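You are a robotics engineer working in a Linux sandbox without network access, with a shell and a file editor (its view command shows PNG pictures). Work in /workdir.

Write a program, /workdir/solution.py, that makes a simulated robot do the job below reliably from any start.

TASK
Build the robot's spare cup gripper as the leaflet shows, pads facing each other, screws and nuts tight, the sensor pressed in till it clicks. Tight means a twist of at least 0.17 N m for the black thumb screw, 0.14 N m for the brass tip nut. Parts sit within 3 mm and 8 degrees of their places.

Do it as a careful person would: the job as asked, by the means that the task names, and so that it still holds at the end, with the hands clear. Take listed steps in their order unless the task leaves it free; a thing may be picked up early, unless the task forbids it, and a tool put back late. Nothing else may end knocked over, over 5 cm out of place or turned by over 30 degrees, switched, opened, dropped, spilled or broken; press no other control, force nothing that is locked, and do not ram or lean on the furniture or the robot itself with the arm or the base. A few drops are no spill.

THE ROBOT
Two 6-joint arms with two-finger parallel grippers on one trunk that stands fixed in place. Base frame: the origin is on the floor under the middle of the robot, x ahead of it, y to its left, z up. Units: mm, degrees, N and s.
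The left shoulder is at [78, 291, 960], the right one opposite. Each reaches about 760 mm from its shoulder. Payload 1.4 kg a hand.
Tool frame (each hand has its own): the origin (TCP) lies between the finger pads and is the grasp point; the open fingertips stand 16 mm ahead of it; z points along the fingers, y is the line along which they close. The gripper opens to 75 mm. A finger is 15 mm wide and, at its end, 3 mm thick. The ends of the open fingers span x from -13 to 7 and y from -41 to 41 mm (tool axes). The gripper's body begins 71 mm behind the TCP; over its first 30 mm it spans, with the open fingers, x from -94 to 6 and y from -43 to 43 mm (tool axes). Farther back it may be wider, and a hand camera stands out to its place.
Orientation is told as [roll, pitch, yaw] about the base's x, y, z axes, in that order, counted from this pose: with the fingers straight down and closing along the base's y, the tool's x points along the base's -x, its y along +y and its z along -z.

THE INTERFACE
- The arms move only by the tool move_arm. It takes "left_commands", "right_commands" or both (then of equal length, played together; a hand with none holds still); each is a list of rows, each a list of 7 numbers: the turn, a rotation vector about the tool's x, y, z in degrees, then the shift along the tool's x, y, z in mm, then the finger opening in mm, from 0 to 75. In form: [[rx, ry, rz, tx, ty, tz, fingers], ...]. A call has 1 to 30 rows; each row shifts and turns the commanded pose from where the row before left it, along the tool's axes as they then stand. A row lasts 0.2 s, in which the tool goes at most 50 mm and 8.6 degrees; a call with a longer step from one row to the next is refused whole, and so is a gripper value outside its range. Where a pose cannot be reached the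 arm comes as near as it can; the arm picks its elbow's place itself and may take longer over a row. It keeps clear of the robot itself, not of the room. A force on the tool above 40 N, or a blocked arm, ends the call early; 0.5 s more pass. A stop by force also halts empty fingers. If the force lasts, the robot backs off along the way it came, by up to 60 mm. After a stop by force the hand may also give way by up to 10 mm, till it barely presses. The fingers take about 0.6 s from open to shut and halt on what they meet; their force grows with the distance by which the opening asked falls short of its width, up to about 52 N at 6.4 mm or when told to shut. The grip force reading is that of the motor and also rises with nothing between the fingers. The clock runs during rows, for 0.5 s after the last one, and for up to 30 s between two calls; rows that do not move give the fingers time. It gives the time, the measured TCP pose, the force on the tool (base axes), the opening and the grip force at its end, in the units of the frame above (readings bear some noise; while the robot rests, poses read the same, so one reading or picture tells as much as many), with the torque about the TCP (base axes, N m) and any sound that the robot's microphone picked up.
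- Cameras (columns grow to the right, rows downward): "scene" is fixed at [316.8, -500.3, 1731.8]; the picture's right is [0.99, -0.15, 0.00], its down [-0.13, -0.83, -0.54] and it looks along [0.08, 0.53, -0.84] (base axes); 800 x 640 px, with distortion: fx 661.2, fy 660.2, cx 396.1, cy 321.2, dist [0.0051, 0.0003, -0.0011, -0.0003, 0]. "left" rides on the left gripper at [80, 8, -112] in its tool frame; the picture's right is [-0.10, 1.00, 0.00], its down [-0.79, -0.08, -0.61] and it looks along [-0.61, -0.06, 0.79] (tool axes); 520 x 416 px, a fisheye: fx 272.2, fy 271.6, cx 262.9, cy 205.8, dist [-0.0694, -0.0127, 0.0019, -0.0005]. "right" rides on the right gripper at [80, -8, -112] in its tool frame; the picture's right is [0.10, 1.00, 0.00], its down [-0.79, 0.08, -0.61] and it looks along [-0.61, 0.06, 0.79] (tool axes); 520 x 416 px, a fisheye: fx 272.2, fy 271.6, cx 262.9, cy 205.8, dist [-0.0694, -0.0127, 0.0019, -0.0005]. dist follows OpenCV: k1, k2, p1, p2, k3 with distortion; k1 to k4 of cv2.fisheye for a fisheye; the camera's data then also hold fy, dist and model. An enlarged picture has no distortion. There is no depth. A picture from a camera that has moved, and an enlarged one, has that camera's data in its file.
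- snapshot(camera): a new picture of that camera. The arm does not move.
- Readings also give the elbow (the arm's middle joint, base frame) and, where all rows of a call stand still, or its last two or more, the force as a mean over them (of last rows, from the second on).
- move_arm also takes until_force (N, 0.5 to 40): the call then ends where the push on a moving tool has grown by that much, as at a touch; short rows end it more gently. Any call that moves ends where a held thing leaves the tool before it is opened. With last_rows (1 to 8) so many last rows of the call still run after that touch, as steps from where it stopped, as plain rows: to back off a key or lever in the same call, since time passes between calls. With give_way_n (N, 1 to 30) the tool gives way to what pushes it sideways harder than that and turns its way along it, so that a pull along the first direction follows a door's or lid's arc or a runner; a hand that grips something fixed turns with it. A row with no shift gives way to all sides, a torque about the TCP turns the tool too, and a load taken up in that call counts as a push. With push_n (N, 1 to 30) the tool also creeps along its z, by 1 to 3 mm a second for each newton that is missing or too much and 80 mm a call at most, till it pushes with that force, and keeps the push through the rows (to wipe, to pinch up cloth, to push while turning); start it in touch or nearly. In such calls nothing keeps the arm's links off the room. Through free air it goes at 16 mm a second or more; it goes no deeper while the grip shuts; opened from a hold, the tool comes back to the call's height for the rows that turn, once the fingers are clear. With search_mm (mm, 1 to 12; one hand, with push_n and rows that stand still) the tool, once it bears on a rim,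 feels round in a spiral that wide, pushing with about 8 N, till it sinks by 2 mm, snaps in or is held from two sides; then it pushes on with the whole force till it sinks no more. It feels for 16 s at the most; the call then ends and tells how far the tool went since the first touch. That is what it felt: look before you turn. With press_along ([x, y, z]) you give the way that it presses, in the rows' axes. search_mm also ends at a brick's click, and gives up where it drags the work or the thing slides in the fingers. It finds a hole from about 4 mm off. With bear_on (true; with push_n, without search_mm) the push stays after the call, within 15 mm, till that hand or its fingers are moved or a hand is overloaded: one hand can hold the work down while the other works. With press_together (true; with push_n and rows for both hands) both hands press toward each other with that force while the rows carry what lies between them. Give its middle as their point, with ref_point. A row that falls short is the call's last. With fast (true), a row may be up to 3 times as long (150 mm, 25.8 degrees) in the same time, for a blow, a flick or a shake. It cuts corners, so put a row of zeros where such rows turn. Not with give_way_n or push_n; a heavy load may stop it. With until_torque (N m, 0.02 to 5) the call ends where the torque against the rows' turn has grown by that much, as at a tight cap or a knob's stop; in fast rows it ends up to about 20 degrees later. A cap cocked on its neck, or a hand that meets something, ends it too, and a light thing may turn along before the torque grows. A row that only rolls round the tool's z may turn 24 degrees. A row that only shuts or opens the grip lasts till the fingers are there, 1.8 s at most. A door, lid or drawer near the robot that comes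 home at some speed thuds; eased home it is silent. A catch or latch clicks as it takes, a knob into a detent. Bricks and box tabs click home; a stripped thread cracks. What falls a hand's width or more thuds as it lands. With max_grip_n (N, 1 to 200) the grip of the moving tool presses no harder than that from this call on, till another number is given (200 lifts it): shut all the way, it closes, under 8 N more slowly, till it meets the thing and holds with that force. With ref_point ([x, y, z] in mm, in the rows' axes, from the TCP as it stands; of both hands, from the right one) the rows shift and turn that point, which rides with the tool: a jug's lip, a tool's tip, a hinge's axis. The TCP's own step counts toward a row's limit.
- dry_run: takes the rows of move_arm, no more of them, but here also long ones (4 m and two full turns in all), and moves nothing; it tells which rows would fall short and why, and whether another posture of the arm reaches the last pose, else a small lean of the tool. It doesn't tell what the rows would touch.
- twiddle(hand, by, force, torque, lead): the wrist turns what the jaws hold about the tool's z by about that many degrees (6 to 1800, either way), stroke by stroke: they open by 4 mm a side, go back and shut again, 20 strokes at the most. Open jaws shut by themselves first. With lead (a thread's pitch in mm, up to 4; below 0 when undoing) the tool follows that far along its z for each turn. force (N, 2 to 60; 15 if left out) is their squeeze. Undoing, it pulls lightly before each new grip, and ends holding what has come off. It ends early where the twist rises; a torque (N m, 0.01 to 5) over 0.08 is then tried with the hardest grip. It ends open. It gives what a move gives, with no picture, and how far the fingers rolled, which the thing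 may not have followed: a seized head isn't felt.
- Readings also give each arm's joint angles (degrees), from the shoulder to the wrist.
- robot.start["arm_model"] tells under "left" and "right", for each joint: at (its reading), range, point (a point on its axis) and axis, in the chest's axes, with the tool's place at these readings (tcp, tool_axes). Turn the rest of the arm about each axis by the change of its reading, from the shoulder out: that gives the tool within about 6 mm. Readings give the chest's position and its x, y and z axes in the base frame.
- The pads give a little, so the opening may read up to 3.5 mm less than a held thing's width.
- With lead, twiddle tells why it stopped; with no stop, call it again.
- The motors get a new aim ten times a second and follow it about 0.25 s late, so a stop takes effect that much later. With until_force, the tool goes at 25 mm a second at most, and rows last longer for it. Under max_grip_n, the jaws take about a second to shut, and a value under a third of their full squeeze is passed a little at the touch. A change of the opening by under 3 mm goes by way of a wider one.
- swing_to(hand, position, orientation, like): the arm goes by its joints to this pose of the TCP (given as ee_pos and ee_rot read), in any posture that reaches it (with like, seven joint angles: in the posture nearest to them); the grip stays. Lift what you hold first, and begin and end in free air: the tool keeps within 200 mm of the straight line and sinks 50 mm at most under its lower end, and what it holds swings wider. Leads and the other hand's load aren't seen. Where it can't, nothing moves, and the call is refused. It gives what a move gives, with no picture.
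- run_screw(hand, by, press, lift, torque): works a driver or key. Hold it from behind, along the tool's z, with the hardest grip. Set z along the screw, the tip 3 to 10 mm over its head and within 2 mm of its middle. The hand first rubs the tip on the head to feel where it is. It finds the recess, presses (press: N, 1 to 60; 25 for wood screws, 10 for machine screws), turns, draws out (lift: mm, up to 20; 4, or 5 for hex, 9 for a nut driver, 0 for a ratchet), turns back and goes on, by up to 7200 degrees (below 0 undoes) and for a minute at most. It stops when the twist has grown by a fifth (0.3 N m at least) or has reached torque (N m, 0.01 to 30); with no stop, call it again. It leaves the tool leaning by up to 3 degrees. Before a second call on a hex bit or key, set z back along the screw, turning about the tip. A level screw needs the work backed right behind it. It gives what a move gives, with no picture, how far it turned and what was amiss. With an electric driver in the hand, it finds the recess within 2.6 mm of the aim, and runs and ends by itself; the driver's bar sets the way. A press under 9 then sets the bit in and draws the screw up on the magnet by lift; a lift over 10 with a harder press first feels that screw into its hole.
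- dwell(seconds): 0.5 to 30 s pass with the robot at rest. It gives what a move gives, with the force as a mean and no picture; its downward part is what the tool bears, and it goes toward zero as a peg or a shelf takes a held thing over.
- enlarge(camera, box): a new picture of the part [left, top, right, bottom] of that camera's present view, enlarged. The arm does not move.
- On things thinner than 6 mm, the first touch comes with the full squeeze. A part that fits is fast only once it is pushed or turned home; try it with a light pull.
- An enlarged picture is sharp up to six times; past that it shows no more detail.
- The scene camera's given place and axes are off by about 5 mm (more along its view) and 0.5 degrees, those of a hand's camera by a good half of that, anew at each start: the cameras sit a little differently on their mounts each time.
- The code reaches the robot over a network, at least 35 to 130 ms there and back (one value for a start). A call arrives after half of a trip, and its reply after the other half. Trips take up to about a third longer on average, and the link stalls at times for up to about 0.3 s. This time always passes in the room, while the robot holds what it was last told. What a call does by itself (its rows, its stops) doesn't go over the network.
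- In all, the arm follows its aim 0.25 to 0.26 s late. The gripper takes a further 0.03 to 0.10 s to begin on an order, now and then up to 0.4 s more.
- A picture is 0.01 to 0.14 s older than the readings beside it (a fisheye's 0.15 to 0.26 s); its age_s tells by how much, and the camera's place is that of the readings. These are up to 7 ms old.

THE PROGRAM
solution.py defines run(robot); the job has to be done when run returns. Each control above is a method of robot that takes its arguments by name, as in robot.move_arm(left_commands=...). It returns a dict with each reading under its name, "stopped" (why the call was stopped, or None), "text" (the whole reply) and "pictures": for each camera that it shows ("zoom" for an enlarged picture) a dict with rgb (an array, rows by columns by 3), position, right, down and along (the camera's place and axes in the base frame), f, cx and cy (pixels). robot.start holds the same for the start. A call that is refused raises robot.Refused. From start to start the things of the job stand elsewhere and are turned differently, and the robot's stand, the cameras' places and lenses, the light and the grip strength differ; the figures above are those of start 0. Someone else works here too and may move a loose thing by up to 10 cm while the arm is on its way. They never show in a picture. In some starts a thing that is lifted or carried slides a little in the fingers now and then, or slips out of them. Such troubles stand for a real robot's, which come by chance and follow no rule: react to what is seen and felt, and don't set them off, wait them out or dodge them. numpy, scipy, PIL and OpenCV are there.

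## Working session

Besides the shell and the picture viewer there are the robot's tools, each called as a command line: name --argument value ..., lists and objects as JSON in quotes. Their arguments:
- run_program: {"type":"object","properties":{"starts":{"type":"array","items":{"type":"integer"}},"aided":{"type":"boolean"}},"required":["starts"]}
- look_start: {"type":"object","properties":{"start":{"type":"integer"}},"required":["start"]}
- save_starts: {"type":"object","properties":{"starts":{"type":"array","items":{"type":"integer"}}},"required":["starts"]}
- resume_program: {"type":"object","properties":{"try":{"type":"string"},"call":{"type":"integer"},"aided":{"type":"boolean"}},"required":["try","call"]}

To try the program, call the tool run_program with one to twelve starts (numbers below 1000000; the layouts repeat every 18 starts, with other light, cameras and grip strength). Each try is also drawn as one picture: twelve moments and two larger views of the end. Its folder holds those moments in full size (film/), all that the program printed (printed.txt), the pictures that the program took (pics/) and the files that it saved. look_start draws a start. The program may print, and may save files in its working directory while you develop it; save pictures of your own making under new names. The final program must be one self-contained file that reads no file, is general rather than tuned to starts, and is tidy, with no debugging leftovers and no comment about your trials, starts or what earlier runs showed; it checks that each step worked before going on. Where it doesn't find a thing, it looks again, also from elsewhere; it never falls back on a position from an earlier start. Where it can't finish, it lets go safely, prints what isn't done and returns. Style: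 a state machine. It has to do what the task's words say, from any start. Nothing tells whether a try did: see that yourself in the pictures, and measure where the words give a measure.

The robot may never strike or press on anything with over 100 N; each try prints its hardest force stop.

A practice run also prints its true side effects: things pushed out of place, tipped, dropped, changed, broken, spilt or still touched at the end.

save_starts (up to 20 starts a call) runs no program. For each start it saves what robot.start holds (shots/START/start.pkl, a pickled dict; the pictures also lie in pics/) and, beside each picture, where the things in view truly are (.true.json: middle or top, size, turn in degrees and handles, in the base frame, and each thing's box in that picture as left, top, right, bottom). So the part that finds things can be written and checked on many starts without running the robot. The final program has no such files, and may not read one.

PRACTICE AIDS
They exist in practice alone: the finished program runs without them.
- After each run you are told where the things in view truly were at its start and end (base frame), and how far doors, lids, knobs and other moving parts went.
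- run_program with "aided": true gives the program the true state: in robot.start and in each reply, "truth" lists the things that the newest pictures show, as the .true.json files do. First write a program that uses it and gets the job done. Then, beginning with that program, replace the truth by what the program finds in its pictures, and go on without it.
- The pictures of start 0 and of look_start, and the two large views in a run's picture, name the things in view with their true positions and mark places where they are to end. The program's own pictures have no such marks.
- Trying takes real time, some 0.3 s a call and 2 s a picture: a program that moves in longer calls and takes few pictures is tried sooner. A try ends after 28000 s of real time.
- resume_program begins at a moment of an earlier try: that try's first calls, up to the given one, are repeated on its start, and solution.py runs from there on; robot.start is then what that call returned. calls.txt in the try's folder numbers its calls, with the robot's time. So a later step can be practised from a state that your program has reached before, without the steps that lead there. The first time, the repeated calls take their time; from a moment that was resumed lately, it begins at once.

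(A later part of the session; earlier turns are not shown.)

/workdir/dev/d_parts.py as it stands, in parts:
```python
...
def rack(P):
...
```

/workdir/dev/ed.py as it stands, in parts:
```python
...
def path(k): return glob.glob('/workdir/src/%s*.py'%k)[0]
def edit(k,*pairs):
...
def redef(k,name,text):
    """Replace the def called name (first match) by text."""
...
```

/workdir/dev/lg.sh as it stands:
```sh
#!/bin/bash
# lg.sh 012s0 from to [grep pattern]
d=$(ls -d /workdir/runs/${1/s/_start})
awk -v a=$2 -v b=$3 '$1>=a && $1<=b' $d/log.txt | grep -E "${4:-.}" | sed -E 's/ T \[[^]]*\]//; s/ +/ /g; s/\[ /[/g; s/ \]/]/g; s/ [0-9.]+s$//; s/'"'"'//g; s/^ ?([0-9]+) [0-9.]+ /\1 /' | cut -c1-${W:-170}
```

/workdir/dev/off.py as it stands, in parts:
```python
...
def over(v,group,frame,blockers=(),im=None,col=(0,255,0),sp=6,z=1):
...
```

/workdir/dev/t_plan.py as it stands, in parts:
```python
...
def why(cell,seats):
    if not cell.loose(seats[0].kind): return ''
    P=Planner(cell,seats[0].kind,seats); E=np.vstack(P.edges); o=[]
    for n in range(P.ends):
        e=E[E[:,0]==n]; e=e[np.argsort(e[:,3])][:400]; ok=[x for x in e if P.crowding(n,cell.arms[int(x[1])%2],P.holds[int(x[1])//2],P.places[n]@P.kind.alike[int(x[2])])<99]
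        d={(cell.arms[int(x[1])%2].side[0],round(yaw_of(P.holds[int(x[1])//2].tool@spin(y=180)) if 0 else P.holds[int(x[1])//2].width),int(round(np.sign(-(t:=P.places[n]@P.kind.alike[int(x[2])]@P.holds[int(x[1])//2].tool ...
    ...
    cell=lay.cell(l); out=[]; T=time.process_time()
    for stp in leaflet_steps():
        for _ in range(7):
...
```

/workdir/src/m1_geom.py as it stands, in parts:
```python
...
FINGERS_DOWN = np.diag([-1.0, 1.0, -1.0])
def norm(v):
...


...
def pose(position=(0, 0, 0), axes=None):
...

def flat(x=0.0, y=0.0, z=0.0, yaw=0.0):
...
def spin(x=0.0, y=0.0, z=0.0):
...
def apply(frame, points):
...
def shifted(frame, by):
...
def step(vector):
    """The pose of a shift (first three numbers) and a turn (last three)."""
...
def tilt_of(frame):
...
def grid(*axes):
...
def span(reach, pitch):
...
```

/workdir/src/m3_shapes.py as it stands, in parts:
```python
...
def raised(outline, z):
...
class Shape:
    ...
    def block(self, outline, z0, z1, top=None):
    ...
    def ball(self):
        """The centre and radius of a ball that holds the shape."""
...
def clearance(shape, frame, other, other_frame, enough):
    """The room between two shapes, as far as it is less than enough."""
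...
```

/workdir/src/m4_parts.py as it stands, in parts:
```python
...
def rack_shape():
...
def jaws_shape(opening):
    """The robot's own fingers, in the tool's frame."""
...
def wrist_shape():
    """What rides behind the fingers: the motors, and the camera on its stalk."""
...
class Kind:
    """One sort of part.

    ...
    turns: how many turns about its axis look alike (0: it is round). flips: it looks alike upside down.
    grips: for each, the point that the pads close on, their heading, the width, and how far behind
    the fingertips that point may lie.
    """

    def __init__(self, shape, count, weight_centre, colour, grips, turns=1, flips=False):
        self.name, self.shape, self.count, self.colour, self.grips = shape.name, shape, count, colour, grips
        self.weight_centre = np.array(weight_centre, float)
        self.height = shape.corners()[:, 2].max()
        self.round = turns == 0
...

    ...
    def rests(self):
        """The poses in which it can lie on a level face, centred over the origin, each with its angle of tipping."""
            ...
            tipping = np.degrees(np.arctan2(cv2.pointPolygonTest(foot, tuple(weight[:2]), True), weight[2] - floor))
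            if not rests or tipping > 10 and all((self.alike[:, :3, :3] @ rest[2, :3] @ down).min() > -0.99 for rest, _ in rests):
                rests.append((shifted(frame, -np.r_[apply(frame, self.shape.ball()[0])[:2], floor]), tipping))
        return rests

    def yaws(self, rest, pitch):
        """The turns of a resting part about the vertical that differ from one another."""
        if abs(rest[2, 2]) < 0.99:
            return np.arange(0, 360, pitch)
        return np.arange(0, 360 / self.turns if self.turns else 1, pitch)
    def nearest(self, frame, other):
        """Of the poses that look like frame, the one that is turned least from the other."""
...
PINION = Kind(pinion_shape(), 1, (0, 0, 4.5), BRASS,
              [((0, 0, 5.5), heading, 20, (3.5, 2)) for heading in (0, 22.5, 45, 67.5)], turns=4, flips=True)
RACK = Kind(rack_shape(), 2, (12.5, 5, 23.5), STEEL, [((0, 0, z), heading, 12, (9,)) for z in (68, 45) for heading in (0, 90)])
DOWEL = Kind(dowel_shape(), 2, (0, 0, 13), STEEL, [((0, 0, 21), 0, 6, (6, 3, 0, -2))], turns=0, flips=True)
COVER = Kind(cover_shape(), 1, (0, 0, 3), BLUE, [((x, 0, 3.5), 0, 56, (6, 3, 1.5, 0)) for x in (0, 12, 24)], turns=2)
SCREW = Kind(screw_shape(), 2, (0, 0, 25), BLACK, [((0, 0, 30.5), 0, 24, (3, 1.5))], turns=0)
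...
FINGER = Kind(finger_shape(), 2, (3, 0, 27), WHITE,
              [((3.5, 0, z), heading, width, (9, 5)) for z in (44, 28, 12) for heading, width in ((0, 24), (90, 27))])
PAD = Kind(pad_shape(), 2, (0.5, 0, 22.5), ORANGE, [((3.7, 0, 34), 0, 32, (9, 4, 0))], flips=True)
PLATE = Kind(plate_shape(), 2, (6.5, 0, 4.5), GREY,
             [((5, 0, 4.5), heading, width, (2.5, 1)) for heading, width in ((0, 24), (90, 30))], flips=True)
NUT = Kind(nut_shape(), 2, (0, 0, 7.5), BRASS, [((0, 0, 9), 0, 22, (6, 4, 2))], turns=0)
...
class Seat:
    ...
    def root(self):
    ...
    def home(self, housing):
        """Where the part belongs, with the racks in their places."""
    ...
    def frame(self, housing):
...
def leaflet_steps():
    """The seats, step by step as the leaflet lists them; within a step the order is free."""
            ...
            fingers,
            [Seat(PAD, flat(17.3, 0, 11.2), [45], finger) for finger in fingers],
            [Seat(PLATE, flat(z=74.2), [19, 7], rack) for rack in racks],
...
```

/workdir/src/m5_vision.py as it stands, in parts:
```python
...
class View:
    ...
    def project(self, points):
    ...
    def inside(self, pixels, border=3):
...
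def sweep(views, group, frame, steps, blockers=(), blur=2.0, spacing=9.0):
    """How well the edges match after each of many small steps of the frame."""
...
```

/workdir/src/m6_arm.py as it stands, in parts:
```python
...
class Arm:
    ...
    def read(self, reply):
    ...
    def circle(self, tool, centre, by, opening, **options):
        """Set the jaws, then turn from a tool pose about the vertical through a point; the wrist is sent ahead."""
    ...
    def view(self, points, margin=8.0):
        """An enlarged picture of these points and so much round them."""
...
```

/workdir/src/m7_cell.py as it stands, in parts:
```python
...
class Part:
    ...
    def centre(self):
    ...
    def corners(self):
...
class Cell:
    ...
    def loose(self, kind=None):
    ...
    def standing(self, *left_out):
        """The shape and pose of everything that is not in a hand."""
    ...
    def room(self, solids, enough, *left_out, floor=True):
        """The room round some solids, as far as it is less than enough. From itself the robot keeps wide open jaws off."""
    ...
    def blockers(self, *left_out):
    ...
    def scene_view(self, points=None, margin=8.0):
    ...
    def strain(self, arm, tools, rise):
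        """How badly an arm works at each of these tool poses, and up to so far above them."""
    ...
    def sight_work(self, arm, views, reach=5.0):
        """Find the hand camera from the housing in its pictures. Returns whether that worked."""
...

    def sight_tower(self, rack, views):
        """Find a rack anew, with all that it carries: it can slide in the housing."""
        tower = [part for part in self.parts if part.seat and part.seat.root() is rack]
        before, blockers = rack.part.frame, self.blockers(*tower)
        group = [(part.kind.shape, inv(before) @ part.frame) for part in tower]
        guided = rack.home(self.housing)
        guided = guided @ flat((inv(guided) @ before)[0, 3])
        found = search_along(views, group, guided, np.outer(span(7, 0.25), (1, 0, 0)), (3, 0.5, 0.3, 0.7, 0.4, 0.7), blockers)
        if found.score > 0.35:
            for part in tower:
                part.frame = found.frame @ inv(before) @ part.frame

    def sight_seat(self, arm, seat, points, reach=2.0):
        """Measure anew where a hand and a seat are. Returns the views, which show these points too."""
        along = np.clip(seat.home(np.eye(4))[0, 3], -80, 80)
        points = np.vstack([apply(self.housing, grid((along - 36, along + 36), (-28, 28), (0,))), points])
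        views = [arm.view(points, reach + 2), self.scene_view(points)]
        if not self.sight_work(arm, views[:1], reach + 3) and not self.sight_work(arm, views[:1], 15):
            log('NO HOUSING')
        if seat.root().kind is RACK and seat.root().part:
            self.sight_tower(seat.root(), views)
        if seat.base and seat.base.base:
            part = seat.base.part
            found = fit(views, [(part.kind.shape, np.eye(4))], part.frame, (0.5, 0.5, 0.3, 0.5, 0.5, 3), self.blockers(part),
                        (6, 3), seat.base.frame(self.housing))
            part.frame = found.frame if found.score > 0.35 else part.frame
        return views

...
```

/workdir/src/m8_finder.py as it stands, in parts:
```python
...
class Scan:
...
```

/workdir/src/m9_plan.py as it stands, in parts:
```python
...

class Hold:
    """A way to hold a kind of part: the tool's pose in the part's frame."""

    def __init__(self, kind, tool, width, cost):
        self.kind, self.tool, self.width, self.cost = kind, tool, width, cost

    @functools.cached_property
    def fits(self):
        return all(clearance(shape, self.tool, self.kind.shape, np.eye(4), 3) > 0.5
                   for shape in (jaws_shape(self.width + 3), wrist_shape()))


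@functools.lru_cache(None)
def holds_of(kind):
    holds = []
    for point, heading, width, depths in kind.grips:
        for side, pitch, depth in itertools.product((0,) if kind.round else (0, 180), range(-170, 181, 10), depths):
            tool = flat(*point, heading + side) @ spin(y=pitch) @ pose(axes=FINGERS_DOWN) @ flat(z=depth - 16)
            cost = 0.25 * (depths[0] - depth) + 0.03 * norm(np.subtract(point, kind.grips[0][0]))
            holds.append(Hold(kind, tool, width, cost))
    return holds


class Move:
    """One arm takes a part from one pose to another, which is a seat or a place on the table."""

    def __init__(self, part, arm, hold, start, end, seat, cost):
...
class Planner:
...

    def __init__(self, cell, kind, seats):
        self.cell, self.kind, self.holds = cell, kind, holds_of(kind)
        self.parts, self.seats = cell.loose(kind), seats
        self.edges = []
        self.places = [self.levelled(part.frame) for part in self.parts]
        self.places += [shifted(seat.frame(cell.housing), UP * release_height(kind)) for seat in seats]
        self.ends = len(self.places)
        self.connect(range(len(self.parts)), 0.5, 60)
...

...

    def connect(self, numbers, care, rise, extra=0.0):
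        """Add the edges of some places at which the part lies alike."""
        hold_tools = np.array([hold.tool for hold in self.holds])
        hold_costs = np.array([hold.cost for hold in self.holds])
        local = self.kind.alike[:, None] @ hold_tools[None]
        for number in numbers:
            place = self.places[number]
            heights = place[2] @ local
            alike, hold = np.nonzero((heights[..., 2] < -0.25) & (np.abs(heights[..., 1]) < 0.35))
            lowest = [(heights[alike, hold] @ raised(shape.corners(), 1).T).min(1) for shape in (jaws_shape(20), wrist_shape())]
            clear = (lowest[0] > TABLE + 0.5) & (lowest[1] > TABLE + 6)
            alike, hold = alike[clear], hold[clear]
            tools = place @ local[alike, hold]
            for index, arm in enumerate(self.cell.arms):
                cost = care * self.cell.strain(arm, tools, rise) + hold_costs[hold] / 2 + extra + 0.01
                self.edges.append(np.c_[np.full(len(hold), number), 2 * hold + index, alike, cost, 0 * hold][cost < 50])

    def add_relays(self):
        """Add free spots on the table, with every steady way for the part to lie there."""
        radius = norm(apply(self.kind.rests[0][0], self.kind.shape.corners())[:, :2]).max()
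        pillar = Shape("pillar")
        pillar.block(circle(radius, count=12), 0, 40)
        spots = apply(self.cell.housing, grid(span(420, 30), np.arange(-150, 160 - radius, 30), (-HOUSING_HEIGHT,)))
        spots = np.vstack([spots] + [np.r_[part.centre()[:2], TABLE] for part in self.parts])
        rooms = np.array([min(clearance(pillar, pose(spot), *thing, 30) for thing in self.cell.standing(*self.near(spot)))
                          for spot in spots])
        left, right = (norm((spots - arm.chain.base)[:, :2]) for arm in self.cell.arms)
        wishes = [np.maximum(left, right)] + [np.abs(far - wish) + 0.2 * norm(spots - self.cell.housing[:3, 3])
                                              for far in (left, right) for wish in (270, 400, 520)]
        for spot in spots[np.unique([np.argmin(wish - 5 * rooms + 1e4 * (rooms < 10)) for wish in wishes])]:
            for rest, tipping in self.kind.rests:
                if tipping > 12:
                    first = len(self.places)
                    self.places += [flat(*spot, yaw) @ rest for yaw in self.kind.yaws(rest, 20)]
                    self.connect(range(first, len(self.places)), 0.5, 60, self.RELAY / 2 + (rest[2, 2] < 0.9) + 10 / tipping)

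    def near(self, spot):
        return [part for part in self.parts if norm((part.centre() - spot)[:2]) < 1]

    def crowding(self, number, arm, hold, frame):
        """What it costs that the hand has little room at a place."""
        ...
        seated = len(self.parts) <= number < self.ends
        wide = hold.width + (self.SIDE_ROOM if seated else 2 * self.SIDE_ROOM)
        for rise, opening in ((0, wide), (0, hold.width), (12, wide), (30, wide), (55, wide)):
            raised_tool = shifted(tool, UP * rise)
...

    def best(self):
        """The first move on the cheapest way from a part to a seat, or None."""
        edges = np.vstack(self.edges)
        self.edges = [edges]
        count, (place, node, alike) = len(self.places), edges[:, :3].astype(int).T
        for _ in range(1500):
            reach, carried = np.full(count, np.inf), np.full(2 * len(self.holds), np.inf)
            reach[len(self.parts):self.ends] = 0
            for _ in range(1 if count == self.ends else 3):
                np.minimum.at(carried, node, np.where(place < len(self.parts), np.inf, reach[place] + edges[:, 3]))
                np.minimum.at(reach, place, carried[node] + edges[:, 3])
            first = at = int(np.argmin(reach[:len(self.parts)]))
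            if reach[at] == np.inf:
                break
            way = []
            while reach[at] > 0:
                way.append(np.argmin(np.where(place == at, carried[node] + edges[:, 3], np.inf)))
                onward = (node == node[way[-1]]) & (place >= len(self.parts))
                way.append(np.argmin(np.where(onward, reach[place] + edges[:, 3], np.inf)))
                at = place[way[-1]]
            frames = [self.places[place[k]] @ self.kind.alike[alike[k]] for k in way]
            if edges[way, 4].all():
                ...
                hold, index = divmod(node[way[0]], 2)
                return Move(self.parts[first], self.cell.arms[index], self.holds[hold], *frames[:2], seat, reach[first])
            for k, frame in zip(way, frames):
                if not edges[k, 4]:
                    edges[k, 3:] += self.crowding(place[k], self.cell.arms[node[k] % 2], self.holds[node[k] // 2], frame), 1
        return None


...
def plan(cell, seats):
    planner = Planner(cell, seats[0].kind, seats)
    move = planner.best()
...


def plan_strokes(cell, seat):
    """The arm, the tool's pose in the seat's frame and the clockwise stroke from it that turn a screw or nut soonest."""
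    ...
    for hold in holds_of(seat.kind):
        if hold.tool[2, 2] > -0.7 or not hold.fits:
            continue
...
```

View /workdir/view/m.png

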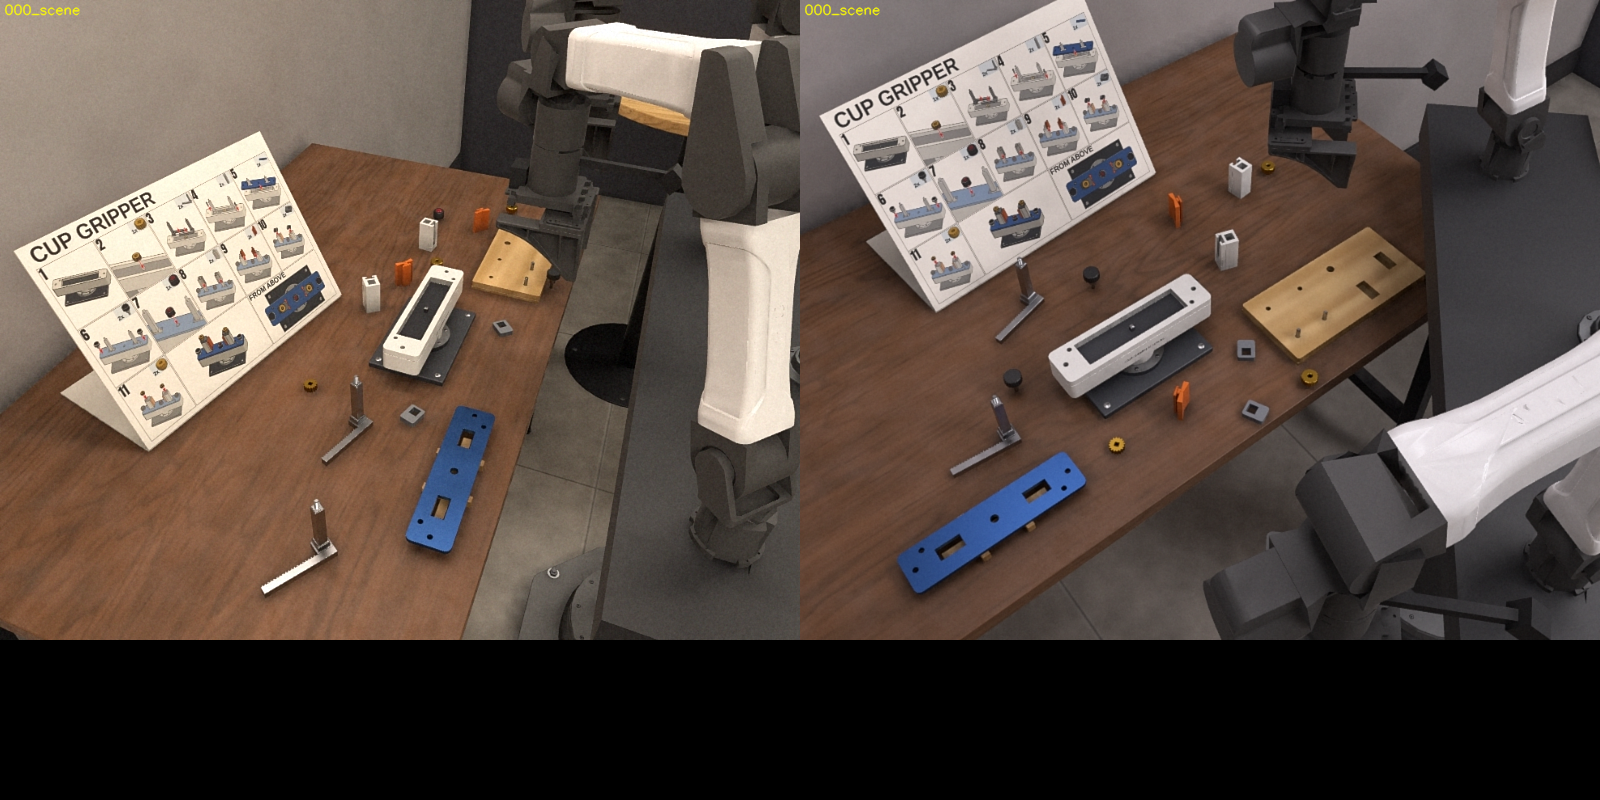

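```bash
cd /workdir/dev; python - <<'E'
from ed import *
edit('m4','''    grips: for each, the point that the pads close on, their heading, the width, and how far behind
    the fingertips that point may lie.
    """

    def __init__(self, shape, count, weight_centre, colour, grips, turns=1, flips=False):
        self.name, self.shape, self.count, self.colour, self.grips = shape.name, shape, count, colour, grips
''','''    grips: for each, the point that the pads close on, their heading, the width, and how far behind
    the fingertips that point may lie. rough_grips will only do for fetching it: it turns as the jaws close.
    """

    def __init__(self, shape, count, weight_centre, colour, grips, rough_grips=(), turns=1, flips=False):
        self.name, self.shape, self.count, self.colour = shape.name, shape, count, colour
        self.grips, self.rough_grips = grips, list(rough_grips)
''',
'''RACK = Kind(rack_shape(), 2, (12.5, 5, 23.5), STEEL, [((0, 0, z), heading, 12, (9,)) for z in (68, 45) for heading in (0, 90)])''',
'''RACK = Kind(rack_shape(), 2, (12.5, 5, 23.5), STEEL,
            [((0, 0, z), heading, 12, (9,)) for z in (68, 45) for heading in (0, 90)],
            [((0, 0, z), heading, 16, (9,)) for z in (68, 45) for heading in (25, 65, 115, 155)])''',
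'''for heading, width in ((0, 24), (90, 27))])''','''for heading, width in ((0, 24), (90, 27))],
              [((3.5, 0, z), heading, 33, (9, 4)) for z in (46, 28) for heading in (22, 68, 112, 158)])''',
'''[((3.7, 0, 34), 0, 32, (9, 4, 0))], flips=True)''','''[((3.7, 0, 34), 0, 32, (9, 4, 0))],
           [((0, 0, 36), heading, 15 + abs(heading - 90) // 4, (9, 4)) for heading in (55, 72, 90, 108, 125)], flips=True)''',
'''[((5, 0, 4.5), heading, width, (2.5, 1)) for heading, width in ((0, 24), (90, 30))], flips=True)''',
'''[((5, 0, 4.5), heading, width, (2.5, 1, -0.5)) for heading, width in ((0, 24), (90, 30))],
             [((5, 0, 4.5), heading, 35, (2, 0.5)) for heading in (22, 68, 112, 158)], flips=True)''',
'''[((0, 0, 5.5), heading, 20, (3.5, 2))''','''[((0, 0, 5.5), heading, 20, (3.5, 2, 0.5))''',
'''[((x, 0, 3.5), 0, 56, (6, 3, 1.5, 0))''','''[((x, 0, 3.5), 0, 56, (6, 3, 1.5, -0.2))''')
redef('m9','Hold','''
class Hold:
    """A way to hold a kind of part: the tool's pose in the part's frame."""

    def __init__(self, kind, tool, width, cost, rough):
        self.kind, self.tool, self.width, self.cost, self.rough = kind, tool, width, cost, rough

    @functools.cached_property
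    def fits(self):
        return all(clearance(shape, self.tool, self.kind.shape, np.eye(4), 3) > 0.5
                   for shape in (jaws_shape(self.width + (8 if self.rough else 3)), wrist_shape()))
''')
redef('m9','holds_of','''
def holds_of(kind):
    """Each grip at every pitch; slanting fingers take the part nearer to their leading corner."""
    holds = []
    for grip in kind.grips + kind.rough_grips:
        (point, heading, width, depths), rough = grip, grip in kind.rough_grips
        for side, pitch, depth in itertools.product((0,) if kind.round else (0, 180), range(-170, 181, 10), depths):
            tool = (flat(*point, heading + side) @ spin(y=pitch) @ pose(axes=FINGERS_DOWN)
                    @ flat(2.5 * np.sin(np.radians(2 * pitch)), 0, depth - 16))
            cost = 0.25 * (depths[0] - depth) + 0.03 * norm(np.subtract(point, kind.grips[0][0]))
            holds.append(Hold(kind, tool, width, cost + 2.5 * rough, rough))
    return holds
''')
redef('m9','connect','''
    def connect(self, numbers, care, rise, extra=0.0):
        """Add the edges of some places."""
        hold_tools, hold_costs, rough = (np.array([getattr(hold, key) for hold in self.holds]) for key in ("tool", "cost", "rough"))
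        local = self.kind.alike[:, None] @ hold_tools[None]
        for number in numbers:
            place = self.places[number]
            heights = place[2] @ local
            usable = (heights[..., 2] < -0.25) & (np.abs(heights[..., 1]) < 0.35)
            if number >= len(self.parts):
                usable &= ~rough | (number >= self.ends and tilt_of(place) < 5)
            alike, hold = np.nonzero(usable)
            lowest = [(heights[alike, hold] @ raised(shape.corners(), 1).T).min(1) for shape in (jaws_shape(20), wrist_shape())]
            floor = min(TABLE, apply(place, self.kind.shape.corners())[:, 2].min())
            clear = (lowest[0] > floor + 0.5) & (lowest[1] > floor + 6)
            alike, hold = alike[clear], hold[clear]
            tools = place @ local[alike, hold]
            for index, arm in enumerate(self.cell.arms):
                cost = care * self.cell.strain(arm, tools, rise) + hold_costs[hold] / 2 + extra + 0.01
                self.edges.append(np.c_[np.full(len(hold), number), 2 * hold + index, alike, cost, 0 * hold][cost < 50])
''')
redef('m9','add_relays','''
    def add_relays(self):
        """Add free spots on the table, with every steady way for the part to lie there."""
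        cell, kind = self.cell, self.kind
        radius = min(norm(apply(kind.rests[0][0], kind.shape.corners())[:, :2]).max(), 60)
        pillar = Shape("pillar")
        pillar.block(circle(radius, count=12), 0, 40)
        spots = apply(cell.housing, grid(span(420, 30), np.arange(-150, 160 - radius, 30), (-HOUSING_HEIGHT,)))
        spots = np.vstack([spots] + [np.r_[part.centre()[:2], TABLE] for part in self.parts])
        rooms = np.array([min(clearance(pillar, pose(spot), *thing, 30) for thing in cell.standing(*self.near(spot)))
                          for spot in spots])
        left, right = (norm((spots - arm.chain.base)[:, :2]) for arm in cell.arms)
        wishes = [np.maximum(left, right)] + [np.abs(far - wish) + share * norm(spots - cell.housing[:3, 3])
                                              for far in (left, right) for wish, share in ((270, 0.2), (400, 0.2), (520, 0.2), (430, -0.1))]
        spots = list(spots[np.unique([np.argmin(wish - 5 * rooms + 1e4 * (rooms < 10)) for wish in wishes])])
        if kind is COVER and "board" in cell.fixtures:
            spots += list(apply(cell.fixtures["board"][1], grid((-70, 0, 70), (0,), (16,))))
        for spot, (rest, tipping) in itertools.product(spots, kind.rests):
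            if tipping > 15:
                first, lying = len(self.places), abs(rest[2, 2]) < 0.9
                self.places += [flat(*spot, yaw) @ rest for yaw in kind.yaws(rest, 20)]
                self.connect(range(first, len(self.places)), 0.5, 60, self.RELAY / 2 + lying * (1 + kind.round) + 10 / tipping)
''')
edit('m9','''        wide = hold.width + (self.SIDE_ROOM if seated else 2 * self.SIDE_ROOM)
''','''        if number >= self.ends and self.cell.room([(self.kind.shape, shifted(frame, UP * 9))], 8, *left_out) < 7:
            return np.inf
        wide = hold.width + (self.SIDE_ROOM if seated else 2 * self.SIDE_ROOM)
''','hold.tool[2, 2] > -0.7 or','hold.tool[2, 2] > -0.3 or')
E
cd ..; export OMP_NUM_THREADS=1; (python dev/t_plan.py 2 3 4 8 9 11 > /tmp/p1.txt 2>&1 &  python dev/t_plan.py 12 13 15 16 17 > /tmp/p2.txt 2>&1; wait); cat /tmp/p1.txt /tmp/p2.txt | sed -E "s/[',]//g"
```

```text
== 2 [ 474. -106.] 90 cpu 31 *rack l c4.8 29/30 e63/106; NONE cover1
    part [340. 136. 758.] yaw -57 tilt 179 edges 400 ok [(l 56 -20) (l 56 -10) (l 56 0) (l 56 10) (l 56 20) (l 56 30) (l 56 40) (l 56 50) (r 56 20) (r 56 30) (r 56 40) (r 56 50)]
    seat [ 474. -106.  816.] yaw 89 tilt 0 edges 400 ok [(l 56 40) (l 56 50) (l 56 60) (l 56 70) (r 56 -50) (r 56 -40) (r 56 -10) (r 56 0) (r 56 10) (r 56 20) (r 56 30) (r 56 40) (r 56 50) (r 56 60) (r 56 70)]; NONE thumb screw1
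    part [ 509. -421.  776.] yaw 49 tilt 179 edges 212 ok [(r 24 -30) (r 24 -20) (r 24 -10) (r 24 40)]
    seat [475.  -4. 802.] yaw -90 tilt 0 edges 323 ok [(l 24 -70) (l 24 -60) (l 24 -50) (l 24 -40) (l 24 -30) (l 24 -20) (l 24 -10) (l 24 0) (l 24 20) (l 24 30) (l 24 40) (l 24 50) (l 24 60) (l 24 70) (r 24 -70) (r 24 -60) (r 24 -50) (r 24 -40) (r 24 -30) (r 24 -20) (r 24 -10) (r 24 0) (r 24 20) (r 24 30) (r 24 40) (r 24 50) (r 24 60) (r 24 70)]
== 3 [555.  23.] 45 cpu 25 *rack l c10.8 59/59 e51/77; *cover l c15.7 50/50 e63/128 4s; cover r c7.7 40/40 e132/81; *finger l c7.1 50/50 e72/89; NONE tip plate0; *nut r c5.6 0/0 e91/122
== 4 [484. 201.] 90 cpu 24 *rack l c7.3 30/30 e58/94; screw r c8.5 40/40 e49/72; *sensor r c5.5 -20/-19 e58/67; *pad r c6.0 -20/-20 e85/60; *pad l c11.3 -40/-40 e43/114; *plate r c9.0 30/30 e57/54; *nut r c5.1 -19/-19 e65/78
== 8 [479. 210.] 91 cpu 23 *pad r c5.4 30/30 e68/82; *nut r c4.4 20/19 e98/80
== 9 [541. 153.] 90 cpu 21 rack l c7.6 49/50 e62/114; *screw r c10.1 50/-23 e76/90; *finger r c7.3 40/40 e77/73; *finger r c11.2 50/50 e42/107; *pad r c13.4 39/-50 e96/77; *plate r c7.7 39/40 e59/76; *nut r c6.5 40/40 e59/88
== 11 [472.  -4.] 90 cpu 15 *finger r c9.3 40/40 e67/100; *pad r c8.1 20/19 e65/97; *plate l c5.0 0/0 e99/80
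== 12 [479.  89.] 90 cpu 27 *screw r c10.0 30/-39 e92/88; *finger r c4.5 10/10 e75/79; *pad r c4.7 0/0 e109/81; *pad r c9.1 30/30 e61/84; *nut r c6.0 40/40 e73/128
== 13 [489. 103.] 90 cpu 29 *finger r c5.3 29/30 e69/98; *pad r c8.2 29/30 e69/76; *plate l c12.9 49/50 e49/116; *nut r c5.8 -19/-19 e51/75
== 15 [493. 146.] 91 cpu 34 *rack l c4.7 40/40 e67/122; *sensor l c12.0 50/-40 e142/91; *finger r c4.8 -9/-10 e70/71; *finger r c5.9 -20/-19 e54/73; NONE pad1
    part [630.  81. 740.] yaw -104 tilt 0 edges 50 ok []
    seat [493. 106. 829.] yaw 90 tilt 0 edges 103 ok [(l 32 -30) (l 32 -20) (l 32 -10) (l 32 0) (l 32 10) (l 32 20) (l 32 30) (l 32 40) (l 32 50) (l 32 60) (r 32 50) (r 32 60) (r 32 70)]; *plate r c8.9 30/30 e53/67; *nut r c4.5 -10/-10 e75/74; *nut r c6.6 -29/-30 e58/73
== 16 [549.  10.] 45 cpu 30 rack l c8.8 50/50 e41/94; *rack r c20.7 59/59 e47/121; rack r c7.2 50/50 e111/62; dowel l c7.6 50/50 e136/64; *cover l c17.8 50/50 e55/127 4s; cover r c7.1 40/40 e115/65; NONE thumb screw1
    part [696.  84. 739.] yaw 0 tilt 0 edges 20 ok []
    seat [621.  82. 802.] yaw -135 tilt 0 edges 86 ok [(l 24 40) (l 24 50) (l 24 60) (l 24 70)]; *finger r c8.0 19/19 e110/82; *plate l c5.4 0/0 e88/77
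== 17 [527. 148.] 90 cpu 25 NONE finger1
    part [613. 112. 740.] yaw -147 tilt 0 edges 84 ok []
    seat [527. 206. 818.] yaw -89 tilt 0 edges 77 ok [(l 24 -60) (l 24 -50) (l 24 -40) (l 24 -30) (l 24 -20) (l 24 -10) (l 24 20) (l 24 30) (l 24 40) (l 24 50) (l 24 60) (l 27 10) (l 27 20) (l 27 30) (l 27 40) (l 27 50) (l 27 60) (l 27 70)]; *pad r c5.6 30/30 e76/78; *pad r c6.3 20/20 e80/68; *nut r c7.8 40/40 e43/100
```

```bash
cd /workdir; W=170 dev/lg.sh 030s104 800 1400 "DIP|SEATED|SUNK|centre |STATE (ins|tig)|HEIGHT" | head -90
```

```text
819 STATE insert sensor real 35
836 DIP 0 5 [-0.24 0.23 1.03 -0.03 0.26 -0.08] [2.4 2.2 8.3]
837 SUNK [-0.5 0.24 0.16] [4.4 2.3 12.9]
852 SEATED sensor 0.68 [0.1 -0.02 0.23 0.12 0.13 0.23]
867 STATE insert finger real 173
880 DIP 0 75 [-1.24 -1.41 70.69 0.1 0.28 -1.19] [-1.9 -0.1 -0.9]
888 DIP 0 63 [-0.45 0.36 58.82 0.03 -0.08 -0.28] [-0.3 -0.3 1.1]
889 SUNK [-0.91 -0.15 -0.26] [1. 0.8 8.8]
892 centre 0.7510620629997384
897 SEATED finger 0.33 [1.03 1.74 0.66 1.04 0. -1.02]
907 STATE insert finger real 261
920 DIP 0 75 [0.35 0.71 69.06 -1.47 -0.15 -0.49] [-0.9 -1. 0.1]
928 DIP 0 63 [-0.3 2.63 63.03 -0.8 0.04 0.12] [1. 0.4 5.]
941 DIP 1 63 [0.89 1.98 62.79 -1. 0.03 -0.36] [2. 1.9 14.3]
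950 DIP 2 63 [-0.16 0.56 59.41 -0.07 0.21 0.32] [0. -0.2 -0.1]
951 SUNK [-0.21 -0.13 -0.33] [1.3 -0.4 4.6]
954 centre -0.17424402526123606
959 SEATED finger 0.8 [0.36 -0.76 0.43 0.12 -0.23 0.41]
970 STATE insert pad real 399
985 DIP 0 45 [0.74 0.43 39.27 -2.28 -0.2 2.64] [0.1 -0.3 0.2]
986 SUNK [0.74 0.33 -1.05] [-3.1 -0.6 3.7]
989 centre 1.0393477328468124
993 centre -0.03896706941749035
998 SEATED pad 0.56 [2.07 -1.69 0.3 -0.52 -2.4 -0.36]
1011 STATE insert pad real 488
1035 DIP 0 45 [-0.3 0.49 39.4 0.08 -0.11 0.08] [0.5 -0.3 0.9]
1036 SUNK [0.99 -0.47 -1.61] [-0.8 -1.9 5.1]
1039 centre 0.2392728418093934
1044 SEATED pad 0.76 [-0.02 -0.03 -1.55 -0.11 1.53 0.24]
1061 STATE insert tip plate real 585
1089 STATE insert tip plate real 630
1118 DIP 0 19 [0.22 0.81 14.58 0.33 -0.08 -0.78] [-0.4 -0.2 0.7]
1137 DIP 0 7 [0.56 1.14 7.29 -0.81 0.8 -0.97] [0. 0.2 3.8]
1156 DIP 1 7 [-1.3 0.28 2.9 -0.28 0.08 -0.14] [-0.7 -0.7 0.7]
1157 SUNK [-1.31 -0.02 0.45] [1. 2. 5.2]
1160 centre -0.5996422078916969
1165 SEATED tip plate 0.79 [0.78 -0.28 0.48 -0.45 0.97 1.62]
1199 STATE insert tip plate real 839
1221 DIP 0 19 [-0.43 -0.32 12.55 -0.13 -0.08 0.19] [0. 0.4 0.]
1227 DIP 0 7 [-0.73 -1.67 7.44 -0.96 -0.39 -0.4] [-0.8 -1.4 3.6]
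1245 DIP 1 7 [-0.49 0.38 1.48 0.27 0.53 -0.99] [-0.6 -0.1 0.6]
1246 SUNK [0.6 -0.92 -1.04] [-1.8 0.2 4.]
1249 centre 0.590700527547424
1254 SEATED tip plate 0.78 [0.48 -0.28 0.42 -0.77 0.29 0.2]
1264 STATE insert tip nut real 1002
1275 DIP 0 10 [0.06 0.03 6.3 -0.06 0.91 -0.1] [-0.6 -0.3 5.5]
1276 SUNK [-0.5 0.1 6.42] [2.4 -0.1 8.7]
1279 centre 0.6790986790873509
1282 STATE tighten tip nut real 1057
1285 HEIGHT 0.0 [0.13 -0.16 0.03 0.09 0.06 -0.05] 0.564044560316719
1298 HEIGHT 0.0 [-0.1 0.09 -1.22 0.15 -0.09 -0.07] 0.6020231198824183
1312 STATE insert tip nut real 1148
1328 DIP 0 10 [-0.8 1.06 4.24 0.06 -0.18 0.1] [2. 0.5 0.8]
1329 SUNK [0.8 1.51 4.44] [-1.4 -1.2 2.8]
1332 centre -1.7211587141839229
1336 centre -0.3537575981231675
1339 STATE tighten tip nut real 1219
1343 HEIGHT -1.2183656287967324 [0.11 -0.18 -0.05 0.07 0.14 -0.04] 0.5921107627654629
1359 HEIGHT 0.0 [-0.13 0.13 -1.37 0.14 -0.04 -0.07] 0.6066004280233346
```

```bash
cd /workdir/dev; python - <<'E'
from ed import *
redef('m5','search_along','''
def search_along(views, group, frame, steps, slack, blockers=()):
    """Fit a group that lies near the frame, after one of these steps."""
    scores, fits = sweep(views, group, frame, steps, blockers), []
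    floor = 0.9 * scores.max()
    while len(fits) < 2 and scores.max() >= floor:
        best = steps[scores.argmax()]
        fits.append(fit(views, group, frame @ step(best), slack, blockers, (6, 3)))
        scores[norm(steps - best) < 1.2] = -1
    return max(fits, key=lambda found: found.score)
''')
edit('m4','flat(17.3, 0, 11.2), [45]','flat(17.3, 0, 10.2), [46]',
'''            if not rests or tipping > 10 and all((self.alike[:, :3, :3] @ rest[2, :3] @ down).min() > -0.99 for rest, _ in rests):
                rests.append((shifted(frame, -np.r_[apply(frame, self.shape.ball()[0])[:2], floor]), tipping))
        return rests
''','''            if not rests or tipping > 10 and all((self.alike[:, :3, :3] @ rest[2, :3] @ down).min() > -0.99 for rest, _ in rests):
                rests.append((self.grounded(frame), tipping))
        return rests

    def grounded(self, frame):
        """This pose, shifted till the part is centred over the origin and touches its level."""
        return shifted(frame, -np.r_[apply(frame, self.shape.ball()[0])[:2], apply(frame, self.shape.corners())[:, 2].min()])
''')
redef('m7','sight_tower','''
    def sight_tower(self, rack, views):
        """Find a rack anew, with all that it carries: it can slide in the housing, and rock a little."""
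        tower = [part for part in self.parts if part.seat and part.seat.root() is rack]
        firm = [part for part in tower if part.kind not in (PAD, NUT)]
        before, guided = rack.part.frame, rack.home(self.housing)
        group = [(part.kind.shape, inv(before) @ part.frame) for part in firm]
        steps = grid(span(7, 0.35), (-0.3, 0.3), (0,), span(1.5, 0.375), (0,), (0,))
        found = search_along(views, group, guided @ flat((inv(guided) @ before)[0, 3]), steps,
                             (3, 0.5, 0.3, 0.7, 0.6, 0.7), self.blockers(*firm))
        if found.score > 0.35:
            for part in tower:
                part.frame = found.frame @ inv(before) @ part.frame
        for part in firm:
            if part.kind is not RACK:
                nominal = part.kind.nearest(part.seat.frame(self.housing), part.frame)
                found = fit(views, [(part.kind.shape, np.eye(4))], part.frame, (0.3, 0.3, 0.2, 0.3, 0.3, 3),
                            self.blockers(part), (6, 3), nominal)
                part.frame = found.frame if found.score > 0.4 and gap(found.frame, nominal)[0] < 1.2 else nominal
        for part in tower:
            if part.kind is PAD:
                part.frame = part.seat.frame(self.housing)
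''')
redef('m7','sight_seat','''
    def sight_seat(self, arm, seat, points, reach=2.0):
        """Measure anew where a hand and a seat are. Returns the views, which show these points too."""
        along = np.clip(seat.home(np.eye(4))[0, 3], -80, 80)
        wider = np.vstack([apply(self.housing, grid((along - 36, along + 36), (-28, 28), (0,))), points])
        views = [arm.view(wider, reach + 2), self.scene_view(wider)]
        if not self.sight_work(arm, views[:1], reach + 3):
            self.sight_work(arm, views[:1], 15)
        if not views[0].inside(views[0].project(points)).all() and seat.kind is not COVER:
            views.insert(0, arm.view(points, reach + 12))
        if seat.root().kind is RACK and seat.root().part:
            self.sight_tower(seat.root(), views)
        return views
''')
edit('m9','''    def __init__(self, cell, kind, seats):
        self.cell, self.kind, self.holds = cell, kind, holds_of(kind)
        self.parts, self.seats = cell.loose(kind), seats
        self.edges = []
        self.places = [self.levelled(part.frame) for part in self.parts]
        self.places += [shifted(seat.frame(cell.housing), UP * release_height(kind)) for seat in seats]
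''','''    def __init__(self, cell, parts, seats):
        self.cell, self.kind, self.holds = cell, parts[0].kind, holds_of(parts[0].kind)
        self.parts, self.seats = parts, seats
        self.edges = []
        self.places = [self.levelled(part.frame) for part in self.parts]
        self.places += [shifted(seat.home(cell.housing), UP * release_height(self.kind)) for seat in seats]
''',
'''    def add_relays(self):
        """Add free spots on the table, with every steady way for the part to lie there."""
        cell, kind = self.cell, self.kind
''','''    def add_relays(self, nearest=-150):
        """Add free spots on the table, with every way for the part to lie there. A screw may be let topple over."""
        cell, kind = self.cell, self.kind
        rests = list(kind.rests)
        if kind is SCREW and any(tilt_of(part.frame) > 170 for part in self.parts):
            rests.append((kind.grounded(spin(y=100)), 16))
''','np.arange(-150, 160 - radius, 30)','np.arange(nearest, 160 - radius, 30)',
'''for part in self.parts])
        rooms''','''for part in self.parts if nearest < 0])
        rooms''','itertools.product(spots, kind.rests)','itertools.product(spots, rests)',
'''    def best(self):
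        """The first move on the cheapest way from a part to a seat, or None."""
''','''    def easiest_pick(self):
        """What it costs at the least to pick up the first part."""
        edges, least = np.vstack(self.edges[:2]), np.inf
        for _, node, alike, cost, _ in edges[np.argsort(edges[:, 3])]:
            if cost < least:
                hold, frame = self.holds[int(node) // 2], self.places[0] @ self.kind.alike[int(alike)]
                least = min(least, cost + self.crowding(0, hold, frame))
        return least

    def best(self, direct=True):
        """The first move on the cheapest way from a part to a seat, or None."""
''','def crowding(self, number, arm, hold, frame)','def crowding(self, number, hold, frame)',
'self.crowding(place[k], self.cell.arms[node[k] % 2], self.holds','self.crowding(place[k], self.holds',
'''            for _ in range(1 if count == self.ends else 3):
                np.minimum.at(carried, node, np.where(place < len(self.parts), np.inf, reach[place] + edges[:, 3]))
                np.minimum.at(reach, place, carried[node] + edges[:, 3])
            first = at = int(np.argmin(reach[:len(self.parts)]))
            if reach[at] == np.inf:
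                break
            way = []
            while reach[at] > 0:
                way.append(np.argmin(np.where(place == at, carried[node] + edges[:, 3], np.inf)))
                onward = (node == node[way[-1]]) & (place >= len(self.parts))
                way.append(np.argmin(np.where(onward, reach[place] + edges[:, 3], np.inf)))
                at = place[way[-1]]
''','''            for _ in range(0 if count == self.ends else 3):
                np.minimum.at(carried, node, np.where(source, np.inf, reach[place] + edges[:, 3]))
                np.minimum.at(reach, place, carried[node] + edges[:, 3])
            fetched, ending = carried + np.inf, ~source if direct else place >= self.ends
            np.minimum.at(fetched, node, np.where(ending, reach[place] + edges[:, 3], np.inf))
            totals = np.where(source, fetched[node] + edges[:, 3], np.inf)
            if totals.min(initial=np.inf) == np.inf:
                break
            way = [totals.argmin()]
            while True:
                way.append(np.argmin(np.where(ending & (node == node[way[-1]]), reach[place] + edges[:, 3], np.inf)))
                at, ending = place[way[-1]], ~source
                if at < self.ends:
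                    break
                way.append(np.argmin(np.where(place == at, carried[node] + edges[:, 3], np.inf)))
''','''astype(int).T
''','''astype(int).T
        source = place < len(self.parts)
''','Move(self.parts[first], self.cell.arms[index], self.holds[hold], *frames[:2], seat, reach[first])','Move(self.parts[place[way[0]]], self.cell.arms[index], self.holds[hold], *frames[:2], seat, totals.min())',
'Planner(cell, seats[0].kind, seats)','Planner(cell, cell.loose(seats[0].kind), seats)',
'''def plan_strokes(''','''def plan_ahead(cell, steps):
    """A move that fetches a part from where the growing assembly would put it out of reach, or None."""
    real, endangered = cell.parts, []
    cell.parts = list(real)
    for seats in steps:
        for part in cell.loose(seats[0].kind):
            ghost = Part(part.kind, seats[0].home(cell.housing), 1.0)
            cell.parts.append(ghost)
            endangered.append((Planner(cell, [part], seats).easiest_pick(), part, seats))
            cell.parts.remove(ghost)
        cell.parts = [part for part in cell.parts if part.kind is not seats[0].kind]
        cell.parts += [Part(seat.kind, seat.home(cell.housing), 1.0) for seat in seats]
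    cell.parts = real
    for later, part, seats in endangered:
        if later > 5:
            planner = Planner(cell, [part], seats)
            if planner.easiest_pick() < later - 3:
                planner.add_relays(nearest=30)
                if move := planner.best(direct=False):
                    return move
    return None


def plan_strokes(''')
p='t_plan.py'; s=open(p).read()
s=s.replace("Planner(cell,seats[0].kind,seats)","Planner(cell,cell.loose(seats[0].kind),seats)").replace("cell.arms[int(x[1])%2],P.holds[int(x[1])//2],P.pl","P.holds[int(x[1])//2],P.pl")
s=s.replace("    for stp in leaflet_steps():","""    if l==2: p=cell.loose(COVER)[0]; p.frame=p.frame@flat(z=6)@spin(x=180)
    for _ in range(4):
        mv=plan_ahead(cell,leaflet_steps())
        if not mv: break
        out.append('*EARLY %s %s c%.1f %s->%s %.0fs'%(mv.part.kind.name,mv.arm.side[0],mv.cost,mv.start[:2,3].round(),mv.end[:2,3].round(),time.process_time()-T)); mv.part.frame=mv.end
    for stp in leaflet_steps():""")
open(p,'w').write(s)
E
cd ..; export OMP_NUM_THREADS=1; (python dev/t_plan.py 2 3 4 8 9 11 0 1 5 > /tmp/p1.txt 2>&1 &  python dev/t_plan.py 12 13 15 16 17 6 7 14 > /tmp/p2.txt 2>&1; wait); cat /tmp/p1.txt /tmp/p2.txt | sed -E "s/[',]//g"
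```

```text
== 2 [ 474. -106.] 90 cpu 24 *rack l c4.8 29/30 e63/106; *screw r c13.3 -29/50 e95/109
== 3 [555.  23.] 45 cpu 22 *rack l c10.8 59/59 e51/77; *cover l c15.7 50/50 e63/128; cover r c7.7 40/40 e132/81; *finger l c7.1 50/50 e72/89; NONE tip plate0; *nut r c5.6 0/0 e91/122
== 4 [484. 201.] 90 cpu 26 *rack l c7.3 30/30 e58/94; screw r c8.5 40/40 e49/72; *sensor r c5.5 -20/-19 e58/67; *pad r c5.9 -20/-20 e85/60; *pad l c11.3 -40/-40 e43/114; *plate r c9.0 30/30 e57/54; *nut r c5.1 -19/-19 e65/78
== 8 [479. 210.] 91 cpu 26 *pad r c5.4 30/30 e68/82; *nut r c4.4 20/19 e98/80
== 9 [541. 153.] 90 cpu 17 rack l c7.6 49/50 e62/114; *screw r c10.1 50/-23 e76/90; *finger r c7.3 40/40 e77/73; *finger r c11.2 50/50 e42/107; *pad r c13.4 39/-50 e96/77; *plate r c7.6 39/40 e59/76; *nut r c6.5 40/40 e59/88
== 11 [472.  -4.] 90 cpu 21 *finger r c9.3 40/40 e67/100; *pad r c8.1 20/19 e65/97; *plate l c4.9 0/0 e99/80
== 0 [476. 151.] 90 cpu 27 *finger r c5.7 19/19 e60/76; *finger r c7.2 39/40 e66/59; *pad r c5.6 20/20 e92/69; pad r c7.6 50/50 e51/65; *nut r c4.7 30/30 e75/111
== 1 [480. 198.] 90 cpu 27 *sensor r c4.2 19/19 e111/74; *finger r c4.8 20/19 e73/71; *pad r c4.9 19/20 e110/75
== 5 [476.  98.] 90 cpu 29 *finger r c4.5 0/0 e85/78; *pad r c5.7 30/30 e64/78; *plate r c5.7 -19/-19 e88/95 3s; *nut r c5.4 30/30 e60/116
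== 12 [479.  89.] 90 cpu 22 *screw r c10.0 30/-39 e92/88; *finger r c4.5 10/10 e75/79; *pad r c4.7 0/0 e109/81; *pad r c9.1 30/30 e61/84; *nut r c6.0 40/40 e73/128
== 13 [489. 103.] 90 cpu 30 *finger r c5.3 29/30 e69/98; *pad r c8.3 29/30 e69/76; *plate l c12.8 49/50 e49/116 3s; *nut r c5.8 -19/-19 e51/75
== 15 [493. 146.] 91 cpu 36 *rack l c4.7 40/40 e67/122; *sensor l c12.0 50/-40 e142/91; *finger r c4.8 -9/-10 e70/71; *finger r c5.9 -20/-19 e54/73; NONE pad1
    part [630.  81. 740.] yaw -104 tilt 0 edges 50 ok []
    seat [493. 106. 828.] yaw 90 tilt 0 edges 103 ok [(l 32 -30) (l 32 -20) (l 32 -10) (l 32 0) (l 32 10) (l 32 20) (l 32 30) (l 32 40) (l 32 50) (l 32 60) (r 32 50) (r 32 60) (r 32 70)]; *plate r c8.7 30/30 e53/67; *nut r c4.5 -10/-10 e75/74; *nut r c6.6 -29/-30 e58/73
== 16 [549.  10.] 45 cpu 32 rack l c8.8 50/50 e41/94; *rack r c20.7 59/59 e47/121; rack r c7.2 50/50 e111/62; dowel l c7.6 50/50 e136/64; *cover l c17.8 50/50 e55/127 4s; cover r c7.1 40/40 e115/65; NONE thumb screw1
    part [696.  84. 739.] yaw 0 tilt 0 edges 20 ok []
    seat [621.  82. 802.] yaw -135 tilt 0 edges 86 ok [(l 24 40) (l 24 50) (l 24 60) (l 24 70)]; *finger r c8.0 19/19 e110/82; *plate l c5.4 0/0 e88/77
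== 17 [527. 148.] 90 cpu 25 *EARLY finger l c7.8 [613. 112.]->[411.  89.] 6s; *pad r c5.6 30/30 e76/78; *pad r c6.3 20/20 e80/68; *nut r c7.8 40/40 e43/100
== 6 [483.  98.] 90 cpu 29 screw l c7.9 30/30 e50/73; *finger r c5.6 19/19 e71/74; *pad r c6.1 19/20 e133/76; pad l c12.6 40/40 e58/79; plate l c7.8 29/30 e75/65; *nut r c4.7 -9/-10 e71/75; NONE tip nut0
== 7 [478.   2.] 90 cpu 23 *pad r c5.5 10/10 e86/79; *plate r c7.7 -19/-20 e76/81
== 14 [309. 435.] 135 cpu 20 
```

```bash
cd /workdir/dev; python - <<'E'
from ed import *
import sys; sys.path.insert(0,'../src')
from m1_geom import *
print((spin(y=30)@pose(axes=FINGERS_DOWN))[2,0])
edit('m9','''    holds = []
    for grip''','''    holds, pitches = [], [-55, -45, -35, -25, *range(-170, 181, 10)]
    for grip''','range(-170, 181, 10), depths','pitches, depths')
edit('m4','[((0, 0, 36), heading, 15 + abs(heading - 90) // 4, (9, 4))','[((0, 0, 38), heading, 15 + abs(heading - 90) // 4, (9, 2))',
'heading, 33, (9, 4)) for z in (46, 28)','heading, 33, (9, 2)) for z in (48, 28)')
E
cd ..; export OMP_NUM_THREADS=1; (python dev/t_plan.py 15 9 4 > /tmp/p1.txt 2>&1 &  python dev/t_plan.py 16 3 13 > /tmp/p2.txt 2>&1; wait); cat /tmp/p1.txt /tmp/p2.txt | sed -E "s/[',]//g"
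```

```text
0.49999999999999994
== 15 [493. 146.] 91 cpu 42 *EARLY pad l c10.1 [630.  81.]->[461. 326.] 5s; *rack l c4.7 40/40 e67/103; *sensor l c12.0 50/-40 e142/91; *finger r c4.8 -9/-10 e70/71; *pad l c6.8 40/40 e56/119; *plate r c8.7 30/30 e53/67 3s; *nut r c4.5 -10/-10 e75/74; *nut r c6.5 -29/-30 e58/73
== 9 [541. 153.] 90 cpu 28 *screw r c10.1 50/-23 e76/90; *finger r c7.3 35/35 e68/73; *pad r c13.4 39/-50 e96/77; *plate r c7.6 39/40 e59/76; *nut r c6.5 40/40 e59/88
== 4 [484. 201.] 90 cpu 29 *rack l c7.3 30/30 e58/94; screw r c8.4 45/45 e61/75; *sensor r c5.5 -20/-19 e58/67; *pad r c5.9 -20/-20 e85/60; *pad l c11.3 -40/-40 e43/114; *plate r c8.9 35/35 e69/58; *nut r c5.1 -19/-19 e65/78
== 16 [549.  10.] 45 cpu 40 rack l c8.2 55/54 e52/101; *rack r c20.7 59/59 e47/121; rack r c7.2 50/50 e111/62; dowel l c7.6 50/50 e136/64; *cover l c17.2 45/45 e51/125 7s; cover r c7.1 40/40 e115/65; NONE thumb screw1
    part [696.  84. 739.] yaw 0 tilt 0 edges 30 ok []
    seat [621.  82. 802.] yaw -135 tilt 0 edges 130 ok [(l 24 40) (l 24 50) (l 24 60) (l 24 70)]; *finger r c8.0 19/19 e110/82; *plate l c5.4 0/0 e88/77
== 3 [555.  23.] 45 cpu 25 *rack l c10.8 59/59 e51/77; *cover l c15.5 45/45 e55/124 4s; cover r c7.7 40/40 e132/81; *finger l c6.8 50/50 e72/89; NONE tip plate0; *nut r c5.4 0/0 e91/84
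== 13 [489. 103.] 90 cpu 33 *finger r c5.3 29/30 e69/98; *pad r c8.3 29/30 e69/76; *plate l c12.5 49/50 e49/116 4s; *nut r c5.7 34/35 e67/118
```

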